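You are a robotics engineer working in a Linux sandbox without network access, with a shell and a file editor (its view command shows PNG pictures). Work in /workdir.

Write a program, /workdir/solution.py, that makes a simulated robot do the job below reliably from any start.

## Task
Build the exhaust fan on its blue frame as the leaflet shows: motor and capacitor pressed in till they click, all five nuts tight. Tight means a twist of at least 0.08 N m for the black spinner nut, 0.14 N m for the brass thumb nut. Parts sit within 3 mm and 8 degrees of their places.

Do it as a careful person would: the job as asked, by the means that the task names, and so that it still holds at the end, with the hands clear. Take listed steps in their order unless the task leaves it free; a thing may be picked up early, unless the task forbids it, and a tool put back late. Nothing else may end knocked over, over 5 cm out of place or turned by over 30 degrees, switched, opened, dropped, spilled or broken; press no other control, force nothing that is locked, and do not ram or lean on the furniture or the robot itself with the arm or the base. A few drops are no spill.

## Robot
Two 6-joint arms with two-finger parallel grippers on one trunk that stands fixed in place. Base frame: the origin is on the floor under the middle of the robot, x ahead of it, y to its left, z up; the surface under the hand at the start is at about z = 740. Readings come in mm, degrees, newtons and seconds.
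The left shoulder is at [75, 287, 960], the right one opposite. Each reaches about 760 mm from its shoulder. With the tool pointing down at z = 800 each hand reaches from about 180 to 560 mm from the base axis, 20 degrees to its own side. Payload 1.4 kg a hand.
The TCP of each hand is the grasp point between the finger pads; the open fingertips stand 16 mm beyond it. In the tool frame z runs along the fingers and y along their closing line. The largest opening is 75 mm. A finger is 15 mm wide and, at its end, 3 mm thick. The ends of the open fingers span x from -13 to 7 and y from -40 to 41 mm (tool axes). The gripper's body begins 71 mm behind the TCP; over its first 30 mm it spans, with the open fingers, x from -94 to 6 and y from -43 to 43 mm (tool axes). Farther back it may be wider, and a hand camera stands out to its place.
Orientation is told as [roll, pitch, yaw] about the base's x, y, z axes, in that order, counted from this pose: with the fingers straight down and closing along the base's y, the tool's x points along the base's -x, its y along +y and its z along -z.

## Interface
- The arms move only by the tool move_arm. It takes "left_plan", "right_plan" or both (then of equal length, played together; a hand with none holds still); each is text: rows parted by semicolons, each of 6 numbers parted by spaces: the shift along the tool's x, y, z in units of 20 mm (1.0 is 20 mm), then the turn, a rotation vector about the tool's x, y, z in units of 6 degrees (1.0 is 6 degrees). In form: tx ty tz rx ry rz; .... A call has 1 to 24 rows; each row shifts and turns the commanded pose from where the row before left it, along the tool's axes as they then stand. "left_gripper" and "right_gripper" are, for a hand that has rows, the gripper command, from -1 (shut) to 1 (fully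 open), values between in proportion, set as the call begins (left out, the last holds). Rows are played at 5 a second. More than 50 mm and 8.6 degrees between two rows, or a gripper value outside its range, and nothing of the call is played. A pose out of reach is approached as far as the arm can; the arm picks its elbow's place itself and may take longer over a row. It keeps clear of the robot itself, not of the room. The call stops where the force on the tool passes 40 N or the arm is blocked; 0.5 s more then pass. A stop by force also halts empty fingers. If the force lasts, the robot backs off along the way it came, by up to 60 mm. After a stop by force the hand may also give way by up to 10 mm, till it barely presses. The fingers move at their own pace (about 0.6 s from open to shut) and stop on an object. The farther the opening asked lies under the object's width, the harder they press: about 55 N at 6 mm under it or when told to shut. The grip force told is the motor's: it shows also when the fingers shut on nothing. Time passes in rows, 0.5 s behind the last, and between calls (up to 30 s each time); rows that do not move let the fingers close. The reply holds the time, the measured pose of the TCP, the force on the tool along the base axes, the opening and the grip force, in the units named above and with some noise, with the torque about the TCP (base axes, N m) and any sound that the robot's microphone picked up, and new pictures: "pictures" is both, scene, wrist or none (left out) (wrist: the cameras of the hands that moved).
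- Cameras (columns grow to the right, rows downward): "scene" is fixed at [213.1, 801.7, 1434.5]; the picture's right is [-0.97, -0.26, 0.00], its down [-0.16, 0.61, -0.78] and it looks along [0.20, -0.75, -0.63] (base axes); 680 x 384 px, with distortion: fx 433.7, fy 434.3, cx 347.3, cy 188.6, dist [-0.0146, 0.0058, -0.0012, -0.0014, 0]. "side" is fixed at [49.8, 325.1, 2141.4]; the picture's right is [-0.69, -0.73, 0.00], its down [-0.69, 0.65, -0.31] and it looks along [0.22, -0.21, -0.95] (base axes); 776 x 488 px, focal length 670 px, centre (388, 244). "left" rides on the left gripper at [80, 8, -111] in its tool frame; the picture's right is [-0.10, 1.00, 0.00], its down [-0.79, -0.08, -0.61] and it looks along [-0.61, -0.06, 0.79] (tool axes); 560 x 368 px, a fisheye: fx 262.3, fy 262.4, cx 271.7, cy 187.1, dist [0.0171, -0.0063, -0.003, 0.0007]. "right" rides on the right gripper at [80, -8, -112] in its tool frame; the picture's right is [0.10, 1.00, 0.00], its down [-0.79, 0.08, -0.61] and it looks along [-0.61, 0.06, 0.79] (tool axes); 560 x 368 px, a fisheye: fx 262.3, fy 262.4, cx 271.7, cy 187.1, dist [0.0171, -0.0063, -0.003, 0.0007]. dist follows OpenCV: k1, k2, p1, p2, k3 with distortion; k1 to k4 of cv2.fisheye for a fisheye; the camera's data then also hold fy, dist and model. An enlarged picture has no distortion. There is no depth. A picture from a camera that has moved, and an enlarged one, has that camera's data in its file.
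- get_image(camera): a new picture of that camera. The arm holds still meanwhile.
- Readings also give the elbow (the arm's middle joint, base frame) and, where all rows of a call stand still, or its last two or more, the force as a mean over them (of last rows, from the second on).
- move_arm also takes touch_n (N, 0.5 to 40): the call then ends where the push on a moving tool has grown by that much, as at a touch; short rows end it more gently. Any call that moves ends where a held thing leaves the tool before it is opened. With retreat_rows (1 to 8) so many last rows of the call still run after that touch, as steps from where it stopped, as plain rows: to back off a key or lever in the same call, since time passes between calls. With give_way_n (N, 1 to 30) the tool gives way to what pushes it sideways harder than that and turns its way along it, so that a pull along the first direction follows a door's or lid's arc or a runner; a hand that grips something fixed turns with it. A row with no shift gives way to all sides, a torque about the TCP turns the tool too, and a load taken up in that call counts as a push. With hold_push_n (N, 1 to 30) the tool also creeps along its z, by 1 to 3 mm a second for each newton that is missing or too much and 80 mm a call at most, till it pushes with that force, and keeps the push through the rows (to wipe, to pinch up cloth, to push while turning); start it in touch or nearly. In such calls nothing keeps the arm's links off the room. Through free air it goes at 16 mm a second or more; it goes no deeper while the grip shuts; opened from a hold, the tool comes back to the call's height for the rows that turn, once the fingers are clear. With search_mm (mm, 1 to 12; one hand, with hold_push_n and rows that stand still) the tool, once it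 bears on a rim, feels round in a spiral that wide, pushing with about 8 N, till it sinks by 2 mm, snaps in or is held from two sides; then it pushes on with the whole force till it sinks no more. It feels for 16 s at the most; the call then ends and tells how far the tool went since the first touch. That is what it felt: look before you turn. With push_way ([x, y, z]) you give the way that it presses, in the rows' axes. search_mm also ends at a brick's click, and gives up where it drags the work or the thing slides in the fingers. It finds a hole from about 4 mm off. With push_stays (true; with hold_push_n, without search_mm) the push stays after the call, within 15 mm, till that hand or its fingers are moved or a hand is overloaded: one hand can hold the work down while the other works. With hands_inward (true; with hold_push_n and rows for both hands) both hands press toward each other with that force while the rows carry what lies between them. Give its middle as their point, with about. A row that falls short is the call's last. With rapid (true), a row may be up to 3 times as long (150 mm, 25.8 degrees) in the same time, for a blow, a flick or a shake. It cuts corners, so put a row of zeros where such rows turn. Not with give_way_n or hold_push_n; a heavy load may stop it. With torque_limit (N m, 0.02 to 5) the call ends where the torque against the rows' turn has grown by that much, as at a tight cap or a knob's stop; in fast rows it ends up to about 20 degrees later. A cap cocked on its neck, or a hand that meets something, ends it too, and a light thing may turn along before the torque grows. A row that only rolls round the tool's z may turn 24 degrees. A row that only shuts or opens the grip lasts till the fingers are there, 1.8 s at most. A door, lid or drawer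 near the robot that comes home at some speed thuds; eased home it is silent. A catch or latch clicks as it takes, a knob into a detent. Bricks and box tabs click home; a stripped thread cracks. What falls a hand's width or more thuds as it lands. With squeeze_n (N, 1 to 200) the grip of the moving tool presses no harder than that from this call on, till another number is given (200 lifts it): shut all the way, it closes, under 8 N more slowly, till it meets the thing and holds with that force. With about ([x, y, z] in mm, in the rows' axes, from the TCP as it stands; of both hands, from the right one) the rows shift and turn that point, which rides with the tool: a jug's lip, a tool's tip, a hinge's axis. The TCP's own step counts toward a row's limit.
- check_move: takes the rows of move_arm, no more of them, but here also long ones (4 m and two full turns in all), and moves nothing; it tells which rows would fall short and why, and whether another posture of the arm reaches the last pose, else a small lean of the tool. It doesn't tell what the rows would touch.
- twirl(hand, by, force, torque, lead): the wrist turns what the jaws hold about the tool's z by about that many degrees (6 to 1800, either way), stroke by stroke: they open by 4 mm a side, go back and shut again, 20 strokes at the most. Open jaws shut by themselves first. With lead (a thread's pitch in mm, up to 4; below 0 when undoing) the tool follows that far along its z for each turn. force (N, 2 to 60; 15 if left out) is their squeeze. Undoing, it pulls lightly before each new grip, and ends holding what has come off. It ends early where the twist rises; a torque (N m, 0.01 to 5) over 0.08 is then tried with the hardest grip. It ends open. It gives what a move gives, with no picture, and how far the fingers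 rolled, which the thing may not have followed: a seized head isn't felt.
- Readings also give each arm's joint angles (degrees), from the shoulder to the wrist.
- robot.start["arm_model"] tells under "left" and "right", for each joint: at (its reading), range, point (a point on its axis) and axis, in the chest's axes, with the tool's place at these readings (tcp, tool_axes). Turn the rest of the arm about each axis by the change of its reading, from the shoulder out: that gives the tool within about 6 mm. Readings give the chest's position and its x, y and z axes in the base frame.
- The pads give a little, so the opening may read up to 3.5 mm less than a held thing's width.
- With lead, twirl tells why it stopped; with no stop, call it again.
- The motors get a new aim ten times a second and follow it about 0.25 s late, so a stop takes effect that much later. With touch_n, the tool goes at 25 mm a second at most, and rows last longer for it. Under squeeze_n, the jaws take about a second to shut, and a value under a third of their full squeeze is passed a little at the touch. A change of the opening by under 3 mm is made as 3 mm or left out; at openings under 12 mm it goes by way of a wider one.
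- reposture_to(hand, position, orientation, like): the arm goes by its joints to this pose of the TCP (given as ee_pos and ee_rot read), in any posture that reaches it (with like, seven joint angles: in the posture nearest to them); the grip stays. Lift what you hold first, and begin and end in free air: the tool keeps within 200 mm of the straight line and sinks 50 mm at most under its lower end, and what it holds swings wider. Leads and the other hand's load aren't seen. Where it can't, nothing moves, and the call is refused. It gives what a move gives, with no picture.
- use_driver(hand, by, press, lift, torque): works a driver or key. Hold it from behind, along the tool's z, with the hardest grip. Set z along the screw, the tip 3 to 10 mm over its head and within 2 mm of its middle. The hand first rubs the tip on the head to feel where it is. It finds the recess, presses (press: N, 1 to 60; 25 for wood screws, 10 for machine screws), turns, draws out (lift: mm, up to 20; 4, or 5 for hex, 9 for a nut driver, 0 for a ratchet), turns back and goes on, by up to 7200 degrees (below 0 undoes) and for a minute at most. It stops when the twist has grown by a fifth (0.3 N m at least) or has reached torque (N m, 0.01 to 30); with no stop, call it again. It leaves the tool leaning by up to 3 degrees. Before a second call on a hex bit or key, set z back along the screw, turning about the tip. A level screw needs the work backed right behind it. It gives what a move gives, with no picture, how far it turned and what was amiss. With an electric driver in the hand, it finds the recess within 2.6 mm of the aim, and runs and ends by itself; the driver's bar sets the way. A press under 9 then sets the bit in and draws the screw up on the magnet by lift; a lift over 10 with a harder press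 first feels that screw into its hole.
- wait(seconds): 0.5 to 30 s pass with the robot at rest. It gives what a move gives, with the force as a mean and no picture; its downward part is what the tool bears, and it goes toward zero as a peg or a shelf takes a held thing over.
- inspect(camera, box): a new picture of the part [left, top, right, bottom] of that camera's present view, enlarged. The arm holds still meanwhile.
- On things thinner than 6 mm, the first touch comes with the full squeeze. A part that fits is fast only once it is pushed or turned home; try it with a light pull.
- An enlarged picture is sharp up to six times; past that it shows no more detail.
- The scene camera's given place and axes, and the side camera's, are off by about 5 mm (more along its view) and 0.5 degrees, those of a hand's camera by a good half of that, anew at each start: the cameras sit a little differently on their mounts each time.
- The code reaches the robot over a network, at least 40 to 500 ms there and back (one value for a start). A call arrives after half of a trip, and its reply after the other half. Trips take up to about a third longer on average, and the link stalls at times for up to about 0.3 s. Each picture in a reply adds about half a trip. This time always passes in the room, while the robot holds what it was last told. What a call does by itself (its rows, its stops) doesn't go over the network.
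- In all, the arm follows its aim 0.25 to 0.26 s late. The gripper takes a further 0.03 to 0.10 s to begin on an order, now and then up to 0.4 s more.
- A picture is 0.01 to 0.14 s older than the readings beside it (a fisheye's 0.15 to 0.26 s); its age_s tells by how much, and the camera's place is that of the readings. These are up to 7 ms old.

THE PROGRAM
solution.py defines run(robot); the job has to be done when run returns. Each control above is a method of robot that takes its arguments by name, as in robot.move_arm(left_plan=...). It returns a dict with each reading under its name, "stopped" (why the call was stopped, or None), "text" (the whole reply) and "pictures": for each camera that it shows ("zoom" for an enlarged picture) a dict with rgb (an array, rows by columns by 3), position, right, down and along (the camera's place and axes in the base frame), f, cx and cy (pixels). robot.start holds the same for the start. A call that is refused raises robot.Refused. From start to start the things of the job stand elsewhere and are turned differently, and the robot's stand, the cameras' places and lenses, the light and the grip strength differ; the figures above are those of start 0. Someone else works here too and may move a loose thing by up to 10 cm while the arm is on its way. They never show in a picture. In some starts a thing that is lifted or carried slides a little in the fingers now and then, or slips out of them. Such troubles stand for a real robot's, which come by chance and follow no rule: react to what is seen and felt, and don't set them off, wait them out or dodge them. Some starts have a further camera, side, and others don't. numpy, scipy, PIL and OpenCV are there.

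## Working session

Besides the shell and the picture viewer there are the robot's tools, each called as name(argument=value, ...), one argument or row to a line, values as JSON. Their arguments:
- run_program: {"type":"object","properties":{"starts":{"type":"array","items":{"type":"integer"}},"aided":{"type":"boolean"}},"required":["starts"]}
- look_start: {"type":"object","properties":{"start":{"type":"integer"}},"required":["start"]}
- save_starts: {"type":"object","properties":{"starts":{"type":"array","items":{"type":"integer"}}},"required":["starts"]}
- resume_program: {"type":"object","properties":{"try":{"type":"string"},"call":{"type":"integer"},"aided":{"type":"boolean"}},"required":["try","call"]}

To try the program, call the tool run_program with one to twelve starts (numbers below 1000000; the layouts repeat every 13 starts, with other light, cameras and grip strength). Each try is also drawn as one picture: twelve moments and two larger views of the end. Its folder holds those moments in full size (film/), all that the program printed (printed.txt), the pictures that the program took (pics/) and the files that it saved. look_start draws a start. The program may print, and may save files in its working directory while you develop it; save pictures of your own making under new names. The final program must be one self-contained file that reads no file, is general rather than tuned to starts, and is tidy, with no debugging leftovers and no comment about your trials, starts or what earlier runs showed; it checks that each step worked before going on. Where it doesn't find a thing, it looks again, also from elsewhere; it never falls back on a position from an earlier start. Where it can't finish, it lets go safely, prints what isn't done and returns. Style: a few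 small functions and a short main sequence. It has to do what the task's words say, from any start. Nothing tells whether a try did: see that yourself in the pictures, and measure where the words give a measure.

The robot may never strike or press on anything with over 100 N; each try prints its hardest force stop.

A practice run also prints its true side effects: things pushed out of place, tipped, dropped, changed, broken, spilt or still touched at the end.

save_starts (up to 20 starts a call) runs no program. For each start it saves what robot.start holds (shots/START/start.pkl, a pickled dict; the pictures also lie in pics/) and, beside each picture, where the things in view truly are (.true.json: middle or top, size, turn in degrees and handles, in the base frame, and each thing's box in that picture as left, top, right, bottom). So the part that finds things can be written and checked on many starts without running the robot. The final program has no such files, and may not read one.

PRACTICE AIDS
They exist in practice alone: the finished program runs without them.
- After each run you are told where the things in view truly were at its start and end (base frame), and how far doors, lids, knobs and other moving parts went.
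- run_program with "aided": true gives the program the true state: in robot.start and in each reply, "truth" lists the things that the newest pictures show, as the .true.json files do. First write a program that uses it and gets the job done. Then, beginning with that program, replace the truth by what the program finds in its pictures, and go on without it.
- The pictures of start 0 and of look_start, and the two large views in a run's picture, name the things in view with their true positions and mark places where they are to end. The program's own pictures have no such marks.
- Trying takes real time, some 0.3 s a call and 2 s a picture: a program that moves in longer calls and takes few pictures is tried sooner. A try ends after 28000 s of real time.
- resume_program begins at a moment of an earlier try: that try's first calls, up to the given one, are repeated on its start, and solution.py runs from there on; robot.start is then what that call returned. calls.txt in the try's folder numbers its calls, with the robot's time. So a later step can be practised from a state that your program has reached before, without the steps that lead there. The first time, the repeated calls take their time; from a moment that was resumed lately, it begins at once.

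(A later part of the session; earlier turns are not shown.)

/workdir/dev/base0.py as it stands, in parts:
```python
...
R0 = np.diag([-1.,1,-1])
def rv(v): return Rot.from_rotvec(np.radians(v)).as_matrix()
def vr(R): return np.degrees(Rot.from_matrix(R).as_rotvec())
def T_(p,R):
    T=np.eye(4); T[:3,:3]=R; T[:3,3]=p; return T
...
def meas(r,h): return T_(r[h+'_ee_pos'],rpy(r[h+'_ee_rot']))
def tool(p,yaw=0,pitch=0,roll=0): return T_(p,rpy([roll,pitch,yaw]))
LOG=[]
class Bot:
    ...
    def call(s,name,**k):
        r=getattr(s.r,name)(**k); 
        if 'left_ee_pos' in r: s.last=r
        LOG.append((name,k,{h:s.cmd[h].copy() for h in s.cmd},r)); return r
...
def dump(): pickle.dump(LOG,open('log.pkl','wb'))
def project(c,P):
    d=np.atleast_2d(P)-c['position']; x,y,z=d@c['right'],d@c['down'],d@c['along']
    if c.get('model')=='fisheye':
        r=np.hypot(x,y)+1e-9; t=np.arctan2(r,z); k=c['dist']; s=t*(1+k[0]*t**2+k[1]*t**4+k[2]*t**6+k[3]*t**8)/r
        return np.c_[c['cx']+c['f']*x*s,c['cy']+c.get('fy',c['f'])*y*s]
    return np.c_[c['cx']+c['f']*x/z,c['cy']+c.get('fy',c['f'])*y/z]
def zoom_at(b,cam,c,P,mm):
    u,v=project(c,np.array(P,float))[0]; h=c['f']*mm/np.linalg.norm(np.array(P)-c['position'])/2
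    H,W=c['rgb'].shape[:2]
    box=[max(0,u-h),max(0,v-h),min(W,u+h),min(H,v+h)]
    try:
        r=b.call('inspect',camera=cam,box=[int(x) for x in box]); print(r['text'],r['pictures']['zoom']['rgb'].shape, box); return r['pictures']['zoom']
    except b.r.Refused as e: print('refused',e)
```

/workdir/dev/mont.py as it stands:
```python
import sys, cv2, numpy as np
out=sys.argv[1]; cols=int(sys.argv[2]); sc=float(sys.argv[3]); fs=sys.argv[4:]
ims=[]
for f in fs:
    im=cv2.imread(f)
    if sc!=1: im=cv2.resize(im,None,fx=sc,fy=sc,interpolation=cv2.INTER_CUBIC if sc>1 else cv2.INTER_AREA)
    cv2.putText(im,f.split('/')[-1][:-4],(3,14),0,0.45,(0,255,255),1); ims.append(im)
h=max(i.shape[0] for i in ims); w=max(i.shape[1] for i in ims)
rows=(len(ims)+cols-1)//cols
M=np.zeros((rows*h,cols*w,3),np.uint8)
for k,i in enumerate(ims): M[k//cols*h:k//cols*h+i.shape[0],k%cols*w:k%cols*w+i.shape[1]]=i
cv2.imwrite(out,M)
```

run_program(
  starts=[0],
  aided=true,
)

```text
start 0: the program ran to its end; ended at 36 s after 47 calls; force stops 0; side effects: none; picture: runs/005_start0/film.png
truly, at the start (base frame, mm): blue exhaust fan frame middle [466.0, 63.0, 791.0], turned -93.0 degrees; yellow shaft collar middle [451.0, -110.0, 746.0], turned -125.0 degrees; small red rotor middle [282.0, 52.0, 755.0], turned -121.0 degrees; cream duct ring middle [375.0, 307.0, 756.0], turned -96.0 degrees; small black guard middle [557.0, 255.0, 759.0], turned 178.0 degrees; long spacer middle [368.0, -85.0, 786.0], turned 90.0 degrees; long spacer middle [368.0, -135.0, 786.0], turned 90.0 degrees; long spacer middle [368.0, -185.0, 786.0], turned 90.0 degrees; long spacer middle [368.0, -235.0, 786.0], turned 90.0 degrees; small grey motor middle [569.0, -94.0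, 762.0], turned -175.0 degrees; small round capacitor middle [447.0, -293.0, 750.0], turned -71.0 degrees; black spinner nut middle [346.0, -288.0, 749.0], turned -7.0 degrees; brass thumb nut middle [238.0, -323.0, 747.0], turned 77.0 degrees; brass thumb nut middle [490.0, -210.0, 747.0], turned 107.0 degrees; brass thumb nut middle [286.0, -319.0, 747.0], turned -39.0 degrees; brass thumb nut middle [213.0, -138.0, 747.0], turned -171.0 degrees
truly, at the end (base frame, mm): blue exhaust fan frame middle [466.0, 63.0, 791.0], turned -93.0 degrees; yellow shaft collar middle [451.0, -110.0, 746.0], turned -125.0 degrees; small red rotor middle [282.0, 52.0, 755.0], turned -121.0 degrees; cream duct ring middle [375.0, 307.0, 756.0], turned -96.0 degrees; small black guard middle [557.0, 255.0, 759.0], turned 178.0 degrees; long spacer middle [368.0, -85.0, 786.0], turned 90.0 degrees; long spacer middle [368.0, -135.0, 786.0], turned 90.0 degrees; long spacer middle [368.0, -185.0, 786.0], turned 90.0 degrees; long spacer middle [368.0, -235.0, 786.0], turned 90.0 degrees; small grey motor middle [569.0, -94.0, 762.0], turned -175.0 degrees; small round capacitor middle [447.0, -293.0, 750.0], turned -71.0 degrees; black spinner nut middle [346.0, -288.0, 749.0], turned -7.0 degrees; brass thumb nut middle [238.0, -323.0, 747.0], turned 77.0 degrees; brass thumb nut middle [490.0, -210.0, 747.0], turned 107.0 degrees; brass thumb nut middle [286.0, -319.0, 747.0], turned -39.0 degrees; brass thumb nut middle [213.0, -138.0, 747.0], turned -171.0 degrees
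d cy of its own (560, 560, 3) [np.float64(174.7515799899199), np.float64(14.958497563950502), np.float64(334.1772366622442), np.float64(174.38415423627475)]
7.07 times; it has an f, cx and cy of its own (560, 560, 3) [np.float64(220.30176761058397), np.float64(60.50868518461458), np.float64(288.6270490415801), np.float64(128.83396661561068)]
left t 24.3 cmd [380. 300. 900.] err [-0.8  2.6  0.9] [ 0.4 -0.5  0.5] q [-0.3, 21.5, 0.0, 96.9, 61.1, 90.4, 0.2] F [-6.5, 0.4, -1.3] w 74.9
1.81 times; it has an f, cx and cy of its own (560, 560, 3) [np.float64(156.64492707301105), 0, np.float64(392.3924148924279), np.float64(205.21570036597262)]
7.96 times; it has an f, cx and cy of its own (560, 560, 3) [np.float64(191.45809675385158), np.float64(130.1732724058902), np.float64(246.47927193801337), np.float64(185.194447590052)]
left t 26.9 cmd [530. 255. 880.] err [-1.8 -0.3  1.7] [-0.3  0.3 -0.7] q [5.4, 43.3, 0.0, 66.6, 55.4, 90.9, 4.6] F [-10.1, 0.9, -1.4] w 74.9
1.84 times; it has an f, cx and cy of its own (560, 560, 3) [np.float64(156.55954632177597), 0, np.float64(388.57328201954056), np.float64(210.96008043410848)]
4.55 times; it has an f, cx and cy of its own (560, 560, 3) [np.float64(219.8360196938936), np.float64(42.22281810846147), np.float64(325.29680864742295), np.float64(147.68360706199084)]
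left t 29.6 cmd [466.  63. 870.] err [ 2.4 -0.2  1. ] [-0.2 -0.7  0.2] q [30.2, 49.0, 0.0, 58.9, 61.4, 90.3, 0.4] F [-10.4, 4.9, -1.9] w 74.9
3.62 times; it has an f, cx and cy of its own (560, 560, 3) [np.float64(205.37294204739638), np.float64(15.065210860910945), np.float64(327.5469379091864), np.float64(137.23920672270097)]
7.64 times; it has an f, cx and cy of its own (560, 560, 3) [np.float64(373.3122003376472), np.float64(120.04167737377283), np.float64(427.79037492236483), np.float64(174.51985195849042)]
left t 32.2 cmd [ 350.  200. 1000.] err [ 4.1  0.4 -1.6] [ 0.1 -0.9 -0.8] q [16.7, 17.3, 0.0, 80.2, 81.6, 90.3, 15.9] F [6.1, -1.7, 2.8] w 74.9
right t 35.1 cmd [ 300. -100. 1000.] err [-1.1 -3.4 -1.7] [-0.7  1.1 -1.2] q [27.2, -19.6, 0.0, 126.1, 33.1, 59.5, -29.7] F [1.5, 0.0, 2.2] w 74.9
2.76 times; it has an f, cx and cy of its own (560, 560, 3) [np.float64(205.47452370752663), np.float64(143.5549432859841), np.float64(382.0560134907431), np.float64(320.13643306920056)]
2.14 times; it has an f, cx and cy of its own (385, 680, 3) [np.float64(272.4325250423275), np.float64(39.71059452695427), np.float64(452.6833795642925), np.float64(219.96144904891935)]
```

```bash
cd /workdir; P=runs/005_start0/pics; F=($(ls $P/*zoom.png)); echo ${#F[@]}; python3 dev/mont.py v/m.png 4 0.85 ${F[@]:0:11};  python3 dev/mont.py v/m2.png 4 0.85 ${F[@]:11:12}; grep -v times runs/005_start0/printed.txt | cut -c1-200
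```

```text
21
left t 1.8 cmd [ 300.  250. 1000.] err [-2.2 -0.3  1. ] [0.7 0.4 1.1] q [10.3, 3.6, 0.0, 96.2, 80.7, 90.6, 11.4] F [4.4, -1.4, 2.2] w 74.9
right t 4.6 cmd [ 500. -130.  880.] err [-2.6 -0.9  0. ] [ 0.5  0.6 -0.5] q [21.3, 38.0, 0.0, 76.4, 46.3, 93.4, 11.3] F [-9.4, -3.3, 0.5] w 74.9
right t 6.7 cmd [ 545. -100.  830.] err [-1.7 -2.7  2.3] [-0.4  0.5 -0.8] q [21.8, 49.0, 0.0, 69.4, 37.4, 87.1, -6.7] F [-9.7, -3.8, 0.6] w 74.9
right t 8.7 cmd [ 500. -200.  900.] err [ 3.4  0.8 -1.1] [ 0.3 -0.6  0.9] q [12.8, 32.7, 0.0, 80.8, 45.9, 90.5, 1.9] F [8.4, 0.9, -0.5] w 74.9
right t 10.7 cmd [ 455. -290.  815.] err [-1.8  0.1  2.2] [-0.2  0.  -0.6] q [1.5, 34.8, 0.0, 96.1, 39.1, 90.5, 2.0] F [-0.4, 1.0, 2.0] w 74.9
right t 12.1 cmd [ 400. -290.  880.] err [ 4.9  0.1 -3.1] [-0.4 -1.1 -0.4] q [1.6, 28.0, 0.0, 93.1, 57.8, 90.4, 2.0] F [0.3, 0.2, -4.3] w 74.9
right t 13.9 cmd [ 380. -200.  870.] err [-0.7  0.2  1.2] [-0.2  0.1  0.6] q [15.6, 26.9, 0.0, 96.3, 56.9, 90.2, 15.0] F [1.3, 0.2, 1.9] w 74.9
right t 16.6 cmd [ 300. -320.  810.] err [-2.4 -0.2 -0.1] [-0.4  0.5 -0.5] q [-4.0, 16.0, 0.0, 128.3, 36.1, 90.4, -3.5] F [4.7, -0.5, -1.8] w 74.9
right t 18.6 cmd [ 300. -320.  950.] err [ 6.  -0.9 -4.6] [-0.5 -1.3 -0.2] q [-3.9, 3.4, 0.0, 108.7, 66.6, 90.4, -3.7] F [1.6, -0.6, -2.7] w 74.9
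left t 21.1 cmd [300.  60. 860.] err [-2.5  0.4  2.4] [ 0.   0.4 -0.6] q [42.4, 27.9, 0.0, 96.9, 55.5, 89.8, 21.8] F [-5.0, 5.4, 1.0] w 74.9
left t 24.3 cmd [380. 300. 900.] err [-0.8  2.6  0.9] [ 0.4 -0.5  0.5] q [-0.3, 21.5, 0.0, 96.9, 61.1, 90.4, 0.2] F [-6.5, 0.4, -1.3] w 74.9
left t 26.9 cmd [530. 255. 880.] err [-1.8 -0.3  1.7] [-0.3  0.3 -0.7] q [5.4, 43.3, 0.0, 66.6, 55.4, 90.9, 4.6] F [-10.1, 0.9, -1.4] w 74.9
left t 29.6 cmd [466.  63. 870.] err [ 2.4 -0.2  1. ] [-0.2 -0.7  0.2] q [30.2, 49.0, 0.0, 58.9, 61.4, 90.3, 0.4] F [-10.4, 4.9, -1.9] w 74.9
left t 32.2 cmd [ 350.  200. 1000.] err [ 4.1  0.4 -1.6] [ 0.1 -0.9 -0.8] q [16.7, 17.3, 0.0, 80.2, 81.6, 90.3, 15.9] F [6.1, -1.7, 2.8] w 74.9
right t 35.1 cmd [ 300. -100. 1000.] err [-1.1 -3.4 -1.7] [-0.7  1.1 -1.2] q [27.2, -19.6, 0.0, 126.1, 33.1, 59.5, -29.7] F [1.5, 0.0, 2.2] w 74.9
```

View /workdir/v/m.png

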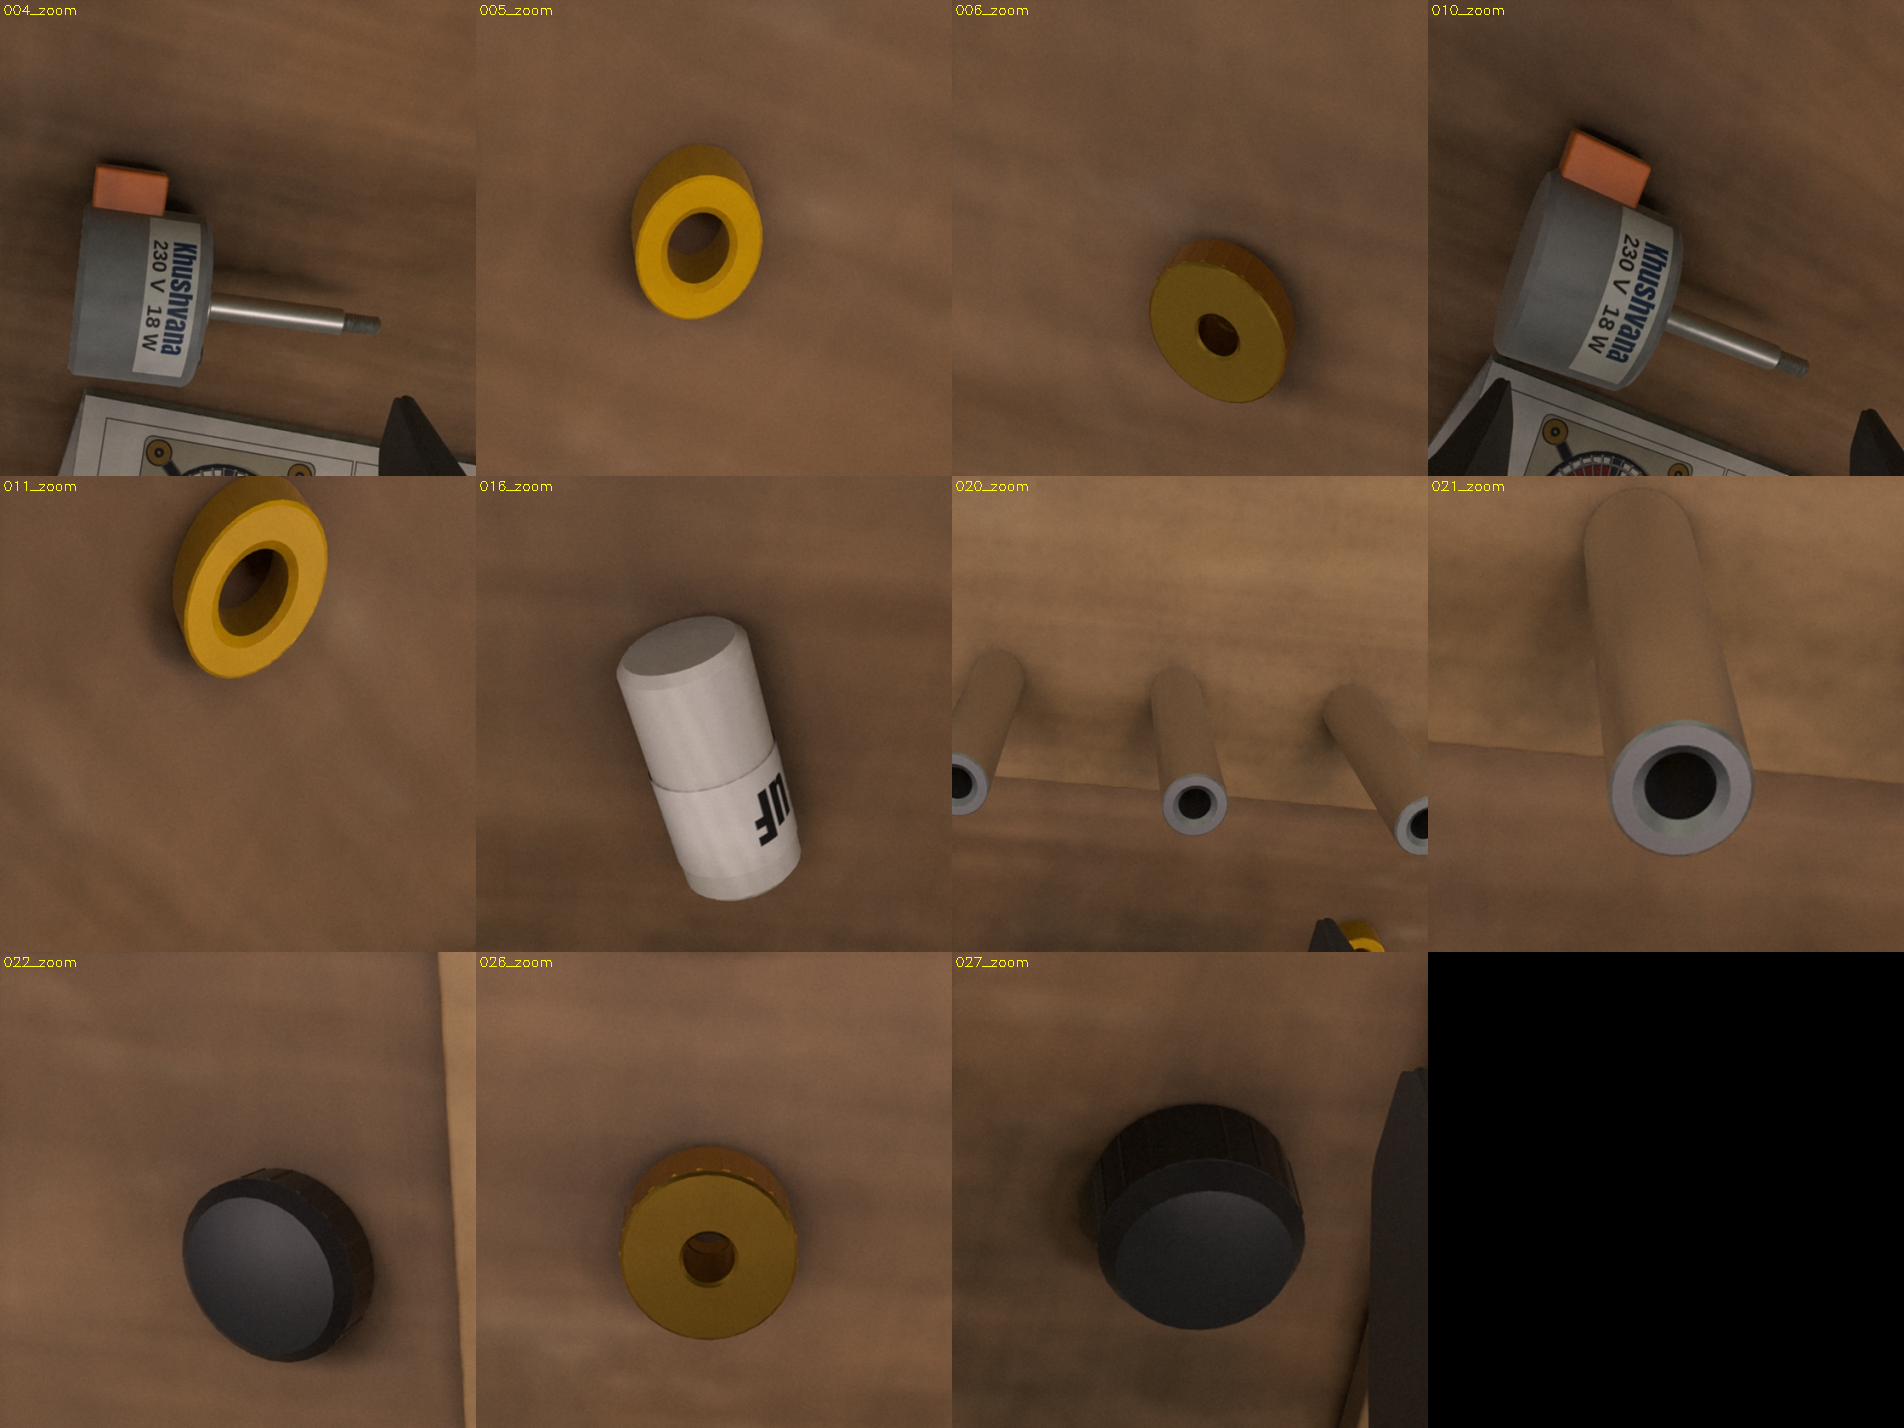

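View /workdir/v/m2.png

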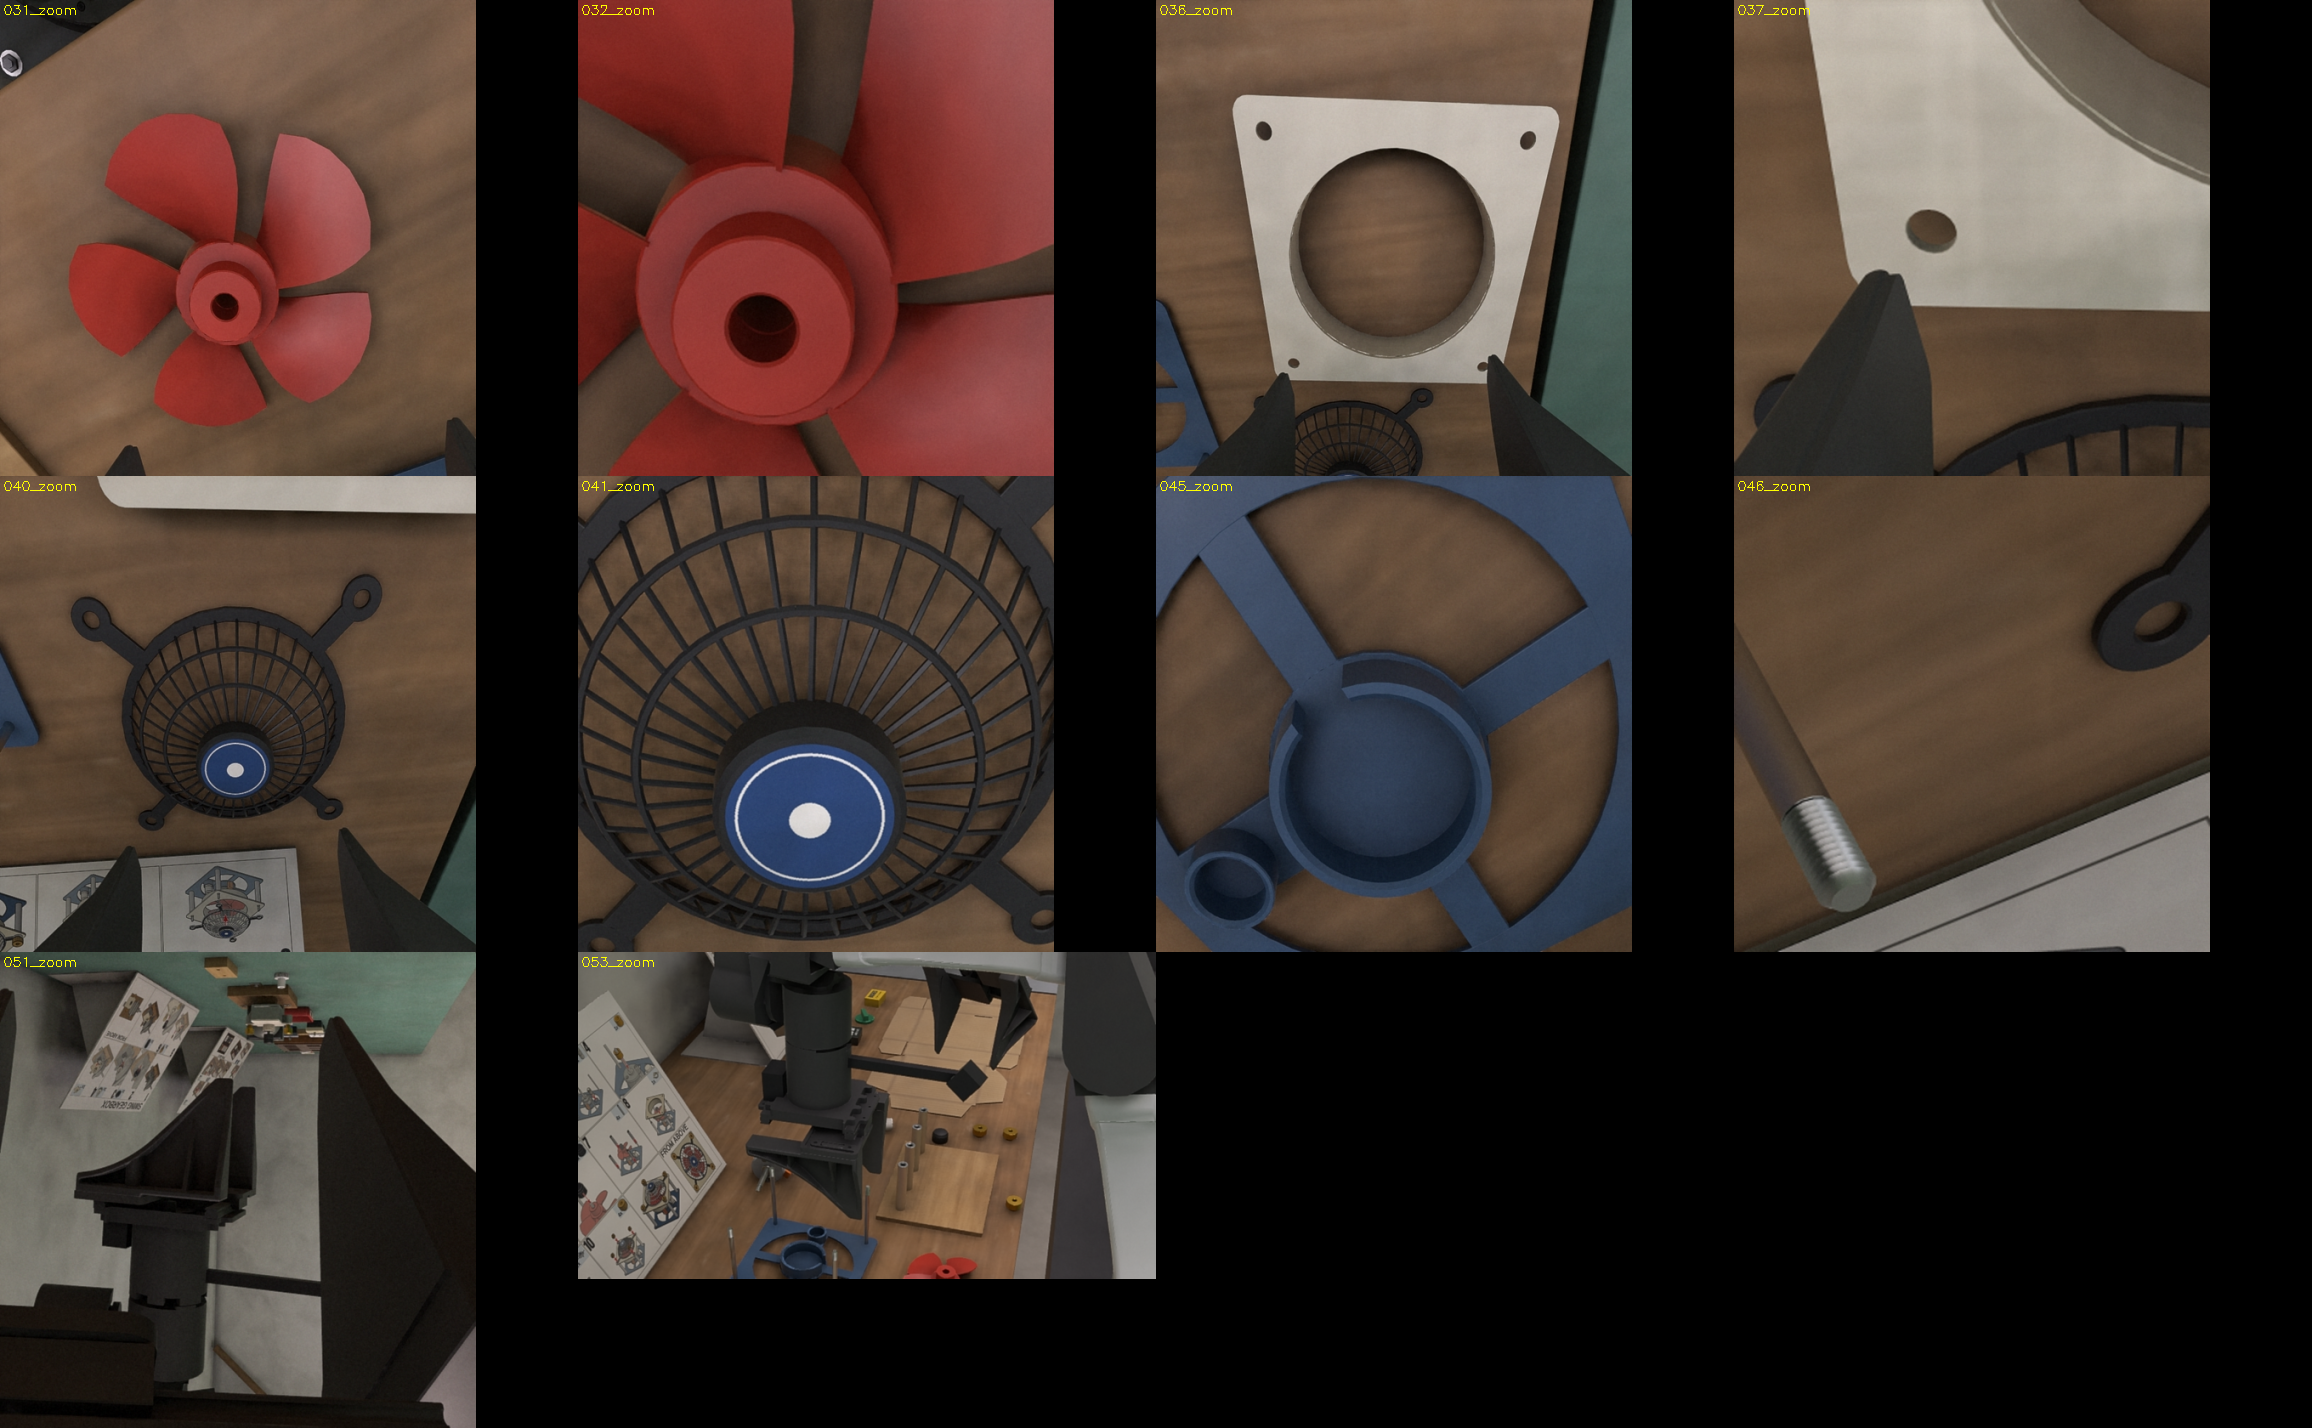

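```bash
cd /workdir
cat > /tmp/a.py <<'EOF'
import pickle, numpy as np, sys
sys.path.insert(0,'dev')
from base0 import *
np.set_printoptions(precision=2,suppress=True,linewidth=200)
for s in (0,1,2,5,7):
  st=pickle.load(open(f'shots/{s}/start.pkl','rb'))
  for h in('left','right'):
    m=st['arm_model'][h]; P=np.array(m['point']); A=np.array(m['axis']); q=m['at']
    R=np.array(m['tool_axes']).T; tcp=np.array(m['tcp'])
    # undo to zero pose
    for j in range(6,-1,-1):
        if j==2: continue
        z={0:0,1:0,3:90,4:90,5:90,6:0}[j]
        G=rv(A[j]*(z-q[j]))
        for k in range(j+1,7): P[k]=P[j]+G@(P[k]-P[j]); A[k]=G@A[k]
        tcp=P[j]+G@(tcp-P[j]); R=G@R
    c=st['pictures'][h]; M=meas(st,h)
    print(s,h,P[[0,1,3,4,5,6]].ravel(),tcp,vr(R@R0),'cam',M[:3,:3].T@(c['position']-M[:3,3]),c['f'],c['cx'],c['cy'])
    if s==0: print(A, M[:3,:3].T@np.array([c['right'],c['down'],c['along']]).T)
EOF
python3 /tmp/a.py
```

```text
0 left [ 60.   300.   -40.9   79.98 300.     0.    79.99 300.01 264.05 325.03 299.96 324.05 364.47 299.95 249.99 324.98 299.97 214.74] [280.94 299.96  83.76] [ 0.   -0.   -0.01] cam [  78.81    7.71 -111.11] 262.3 271.7 187.1
[[ 0.  0. -1.]
 [ 0.  1.  0.]
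 [ 0.  0.  0.]
 [ 0.  1.  0.]
 [ 0.  1.  0.]
 [ 1. -0. -0.]
 [-0. -0.  1.]] [[-0.1  -0.79 -0.61]
 [ 1.   -0.08 -0.06]
 [-0.   -0.61  0.79]]
0 right [  60.   -300.    -40.9    80.04 -299.94    0.     79.95 -300.    263.95  325.01 -299.94  324.05  364.46 -299.99  250.06  324.99 -300.    214.74] [ 280.96 -300.04   83.68] [-0.   -0.    0.01] cam [  80.6    -7.58 -111.75] 262.3 271.7 187.1
[[ 0.  0.  1.]
 [ 0.  1.  0.]
 [ 0.  0.  0.]
 [ 0.  1.  0.]
 [ 0.  1.  0.]
 [-1.  0. -0.]
 [ 0.  0. -1.]] [[ 0.1  -0.79 -0.61]
 [ 1.    0.08  0.06]
 [-0.   -0.61  0.79]]
1 left [ 60.   300.   -40.9   79.98 299.93   0.    79.95 299.96 263.99 324.95 299.9  324.04 364.5  300.   250.02 324.94 299.97 214.73] [281.01 300.02  83.73] [-0.   -0.01 -0.01] cam [  81.79    6.56 -111.27] 262.3 271.7 187.1
1 right [  60.   -300.    -40.9    79.97 -300.      0.     80.04 -299.95  263.99  325.02 -300.01  323.99  364.49 -299.99  249.97  325.   -300.06  214.69] [ 280.91 -300.04   83.68] [ 0.    0.01 -0.  ] cam [  79.27   -7.58 -111.94] 262.3 271.7 187.1
2 left [ 60.   300.   -40.9   80.05 299.97  -0.    80.   299.96 263.97 324.97 300.01 324.02 364.54 300.02 249.97 325.   300.   214.72] [281.02 300.01  83.72] [ 0. -0. -0.] cam [  79.28    6.21 -111.47] 262.3 271.7 187.1
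2 right [  60.   -300.    -40.9    80.02 -300.      0.     80.01 -299.93  263.97  324.97 -299.98  324.01  364.44 -300.01  249.99  325.02 -300.04  214.71] [ 280.99 -299.99   83.68] [-0.01  0.   -0.  ] cam [  79.93   -7.28 -112.06] 262.3 271.7 187.1
5 left [ 60.   300.   -40.9   80.   299.99   0.    80.05 299.97 264.01 324.97 300.02 324.04 364.49 299.97 250.   325.   300.03 214.73] [280.96 300.02  83.78] [-0. -0.  0.] cam [  79.29    9.48 -111.4 ] 262.3 271.7 187.1
5 right [  60.   -300.    -40.9    80.02 -299.96   -0.     80.01 -299.95  263.97  325.07 -299.96  323.98  364.52 -299.97  249.99  325.01 -300.03  214.68] [ 281.02 -299.97   83.74] [-0.   -0.01 -0.  ] cam [  80.89   -8.22 -112.13] 262.3 271.7 187.1
7 left [ 60.   300.   -40.9   80.   299.92   0.    80.06 299.95 264.02 325.06 299.95 323.99 364.54 299.94 250.01 325.04 299.96 214.69] [281.02 299.94  83.69] [-0.  0. -0.] cam [  78.6     8.21 -111.29] 262.3 271.7 187.1
7 right [  60.   -300.    -40.9    79.96 -299.99    0.     79.96 -299.92  263.99  325.01 -300.    324.05  364.49 -300.    249.99  325.03 -299.98  214.75] [ 280.99 -299.98   83.69] [ 0.  0. -0.] cam [  80.79   -7.82 -112.19] 262.3 271.7 187.1
```

```bash
mkdir -p /workdir/src; cd /workdir; cat >> dev/base0.py <<'EOF'
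def Rx(a): return rv([a,0,0])
def Ry(a): return rv([0,a,0])
def Rz(a): return rv([0,0,a])
BASE={'left':np.array([60.,300,960]),'right':np.array([60.,-300,960])}
def fk(h,q,full=False):
    a,b,c,d,e,f=q
    A=Rz(a); S=BASE[h]+A@[20,0,0]; E=S+A@Ry(b)@[0,0,264]; P=E+A@Ry(b+c-90)@[245,0,60]
    B=A@Ry(b+c+d-180); W=P+B@[0,0,-74.03]; R=B@Rx(e)@R0@Rz(f)
    T=T_(W+R@[44,0,166.3],R)
    return (T,[S,S,E,P,W,W],[np.array([0,0,1.]),A[:,1],A[:,1],A[:,1],B[:,0],R[:,2]]) if full else T
def ik(h,T):
    R=T[:3,:3]; W=T[:3,3]-R@[44,0,166.3]-BASE[h]
    a=np.degrees(np.arctan2(W[1],W[0])); A=Rz(a); z=A.T@R[:,2]
    e=np.degrees(np.arcsin(np.clip(z[1],-1,1))); s=np.degrees(np.arctan2(-z[0],-z[2]))
    F=(A@Ry(s)@Rx(e)@R0).T@R; f=np.degrees(np.arctan2(F[1,0],F[0,0]))
    P=A.T@W-Ry(s)@[0,0,-74.03]-[20,0,0]; L=np.hypot(245,60); D=np.hypot(P[0],P[2])
    k=(D*D-264**2-L*L)/(2*264*L)
    if abs(k)>1: return None
    g=np.arccos(k); b=np.degrees(np.arctan2(P[0],P[2])-np.arctan2(L*np.sin(g),264+L*np.cos(g)))
    c=np.degrees(g+np.arctan2(60,245))
    return np.array([a,b,c,s+180-b-c,e,f])
LO=np.array([-140,-88,20,-88,-88,-118]); HI=np.array([140,118,175,88,88,118])
def ok(h,T,m=3):
    q=ik(h,T); return q is not None and (q>LO+m).all() and (q<HI-m).all()
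def joints(r,h):
    q=np.array(r[h+'_joint angles'])[[0,1,3,4,5,6]]-[0,0,0,0,90,0]
    return q*([-1,1,1,1,1,-1] if h=='left' else [1,1,1,1,-1,1])
def cam_at(robot,h,T):
    c=dict(robot.start['pictures'][h]); G=T@np.linalg.inv(meas(robot.start,h))
    c['position']=G[:3,:3]@c['position']+G[:3,3]
    for k in('right','down','along'): c[k]=G[:3,:3]@c[k]
    return c
def go_j(b,h,T,**k):
    q0=ik(h,b.cmd[h]); q1=ik(h,T); n=int(max(1,np.abs(q1-q0).max()//4,np.linalg.norm(T[:3,3]-b.cmd[h][:3,3])//25))+1
    while True:
        Ts=[fk(h,q0+(q1-q0)*i/n) for i in range(n+1)]
        rows=[]
        for A,B in zip(Ts,Ts[1:]):
            D=np.linalg.inv(A)@B; rows.append(np.r_[D[:3,3]/20,vr(D[:3,:3])/6])
        rows=np.array(rows)
        if np.linalg.norm(rows[:,:3],axis=1).max()<2.3 and np.linalg.norm(rows[:,3:],axis=1).max()<1.4: break
        n+=1
    rows=list(rows)+[np.zeros(6)]*k.pop('still',0); b.cmd[h]=T.copy()
    while rows:
        r=b.call('move_arm',**{h+'_plan':';'.join(' '.join('%.5f'%x for x in r) for r in rows[:24])},**k); rows=rows[24:]
        if r['stopped']: print('STOPPED',r['stopped'])
    return r
EOF
cat > /tmp/a.py <<'EOF'
import pickle, numpy as np, sys
sys.path.insert(0,'dev')
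from base0 import *
np.set_printoptions(precision=2,suppress=True,linewidth=200)
L=pickle.load(open('runs/005_start0/log.pkl','rb'))
for n,k,c,r in L:
    if n=='move_arm':
        h='left' if 'left_plan' in k else 'right'
        print(h,ik(h,meas(r,h))-joints(r,h), ik(h,c[h])-ik(h,meas(r,h)))
import cv2
ims=[]
for s in range(13):
    st=pickle.load(open(f'shots/{s}/start.pkl','rb')); ims.append(st['pictures']['left']['rgb'][140:220,180:370,::-1])
ims=[cv2.resize(i,None,fx=2,fy=2,interpolation=cv2.INTER_NEAREST) for i in ims]
for i in ims: cv2.line(i,(52,0),(52,160),(0,0,255),1); cv2.line(i,(0,45),(380,45),(0,0,255),1)
cv2.imwrite('v/m.png',np.vstack([np.hstack(ims[i*3:i*3+3]) for i in range(4)]))
EOF
python3 /tmp/a.py
cat dev/base0.py > solution.py; cat >> solution.py <<'EOF'
import time
def run(robot):
    b=Bot(robot); rng=np.random.default_rng(0)
    F=np.array([t['centre'] for t in robot.start['truth'] if 'frame' in t['name']][0]); F[2]=770
    home={'left':tool([230,330,980],0),'right':tool([230,-330,980],0)}
    go_j(b,'right',home['right'])
    for h in('left','right'):
        n=0
        while n<22:
            T=tool(F+[rng.uniform(-170,60),rng.uniform(-150,150),rng.uniform(120,230)],rng.uniform(-120,120),0)
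            T[:3,:3]=rv([rng.normal()*18,rng.normal()*18-8,0])@T[:3,:3]
            if not ok(h,T): continue
            low=min((T@np.r_[p,1])[2] for p in([0,0,16],[-94,70,-65],[-94,-70,-65],[95,0,-100]))
            far=max((T@np.r_[p,1])[0] for p in([0,0,16],[-94,70,-65],[-94,-70,-65],[95,0,-100]))
            if low<885 or far>F[0]+130: continue
            c=cam_at(robot,h,T); u,v=project(c,F)[0]
            if not(140<u<410 and 60<v<170): continue
            n+=1
            r=go_j(b,h,T,still=2)
            zoom_at(b,h,cam_at(robot,h,meas(r,h)),F,250)
        go_j(b,h,home[h])
    dump()
EOF
```

```text
left [-0.01  0.02 -0.05  0.06  0.01 -0.01] [ 0.32  0.    0.15 -0.68 -0.61  1.42]
right [-0.02  0.02  0.    0.06  0.01  0.01] [ 0.22  0.28 -0.4  -0.29 -0.52 -0.48]
right [ 0.04 -0.02  0.05 -0.06  0.04 -0.01] [ 0.11  0.26  0.2  -1.02  0.46 -0.6 ]
right [ 0.01  0.03 -0.02 -0.01 -0.01 -0.02] [ 0.09 -0.28  0.08  0.82 -0.49  0.85]
right [-0.02 -0.01  0.08 -0.05 -0.06  0.05] [-0.08  0.57 -0.38 -0.19  0.32 -0.67]
right [ 0.03 -0.06  0.07  0.01 -0.04  0.03] [-0.14 -0.22 -0.22  1.52  0.44 -0.54]
right [-0.04  0.07 -0.09  0.07  0.03 -0.04] [-0.2   0.06  0.18 -0.39  0.17  0.4 ]
right [ 0.07 -0.02  0.03  0.07 -0.03  0.07] [-0.1  -0.01 -0.13 -0.33  0.43 -0.6 ]
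right [-0.02 -0.    0.07 -0.1  -0.01 -0.01] [-0.11 -0.21 -0.62  2.16  0.41 -0.31]
left [ 0.04  0.08 -0.03 -0.01 -0.04  0.04] [ 0.17  0.28  0.09 -0.7   0.24 -0.43]
left [-0.01  0.08 -0.05 -0.03  0.   -0.01] [-0.29  0.68 -0.66  0.48 -0.4   0.21]
left [-0.02  0.01 -0.06  0.08  0.02 -0.06] [-0.06  0.22  0.03 -0.51  0.49 -0.63]
left [-0.01  0.02 -0.11  0.09 -0.02 -0.  ] [-0.06  0.27 -0.25  0.68 -0.23  0.14]
left [ 0.03 -0.04  0.09  0.01  0.04  0.03] [ 0.   -0.08 -0.1   1.03 -0.34 -0.8 ]
right [ 0.   -0.01 -0.07  0.06  0.02 -0.07] [ 0.2  -0.    0.16 -1.01  0.71 -0.8 ]
```

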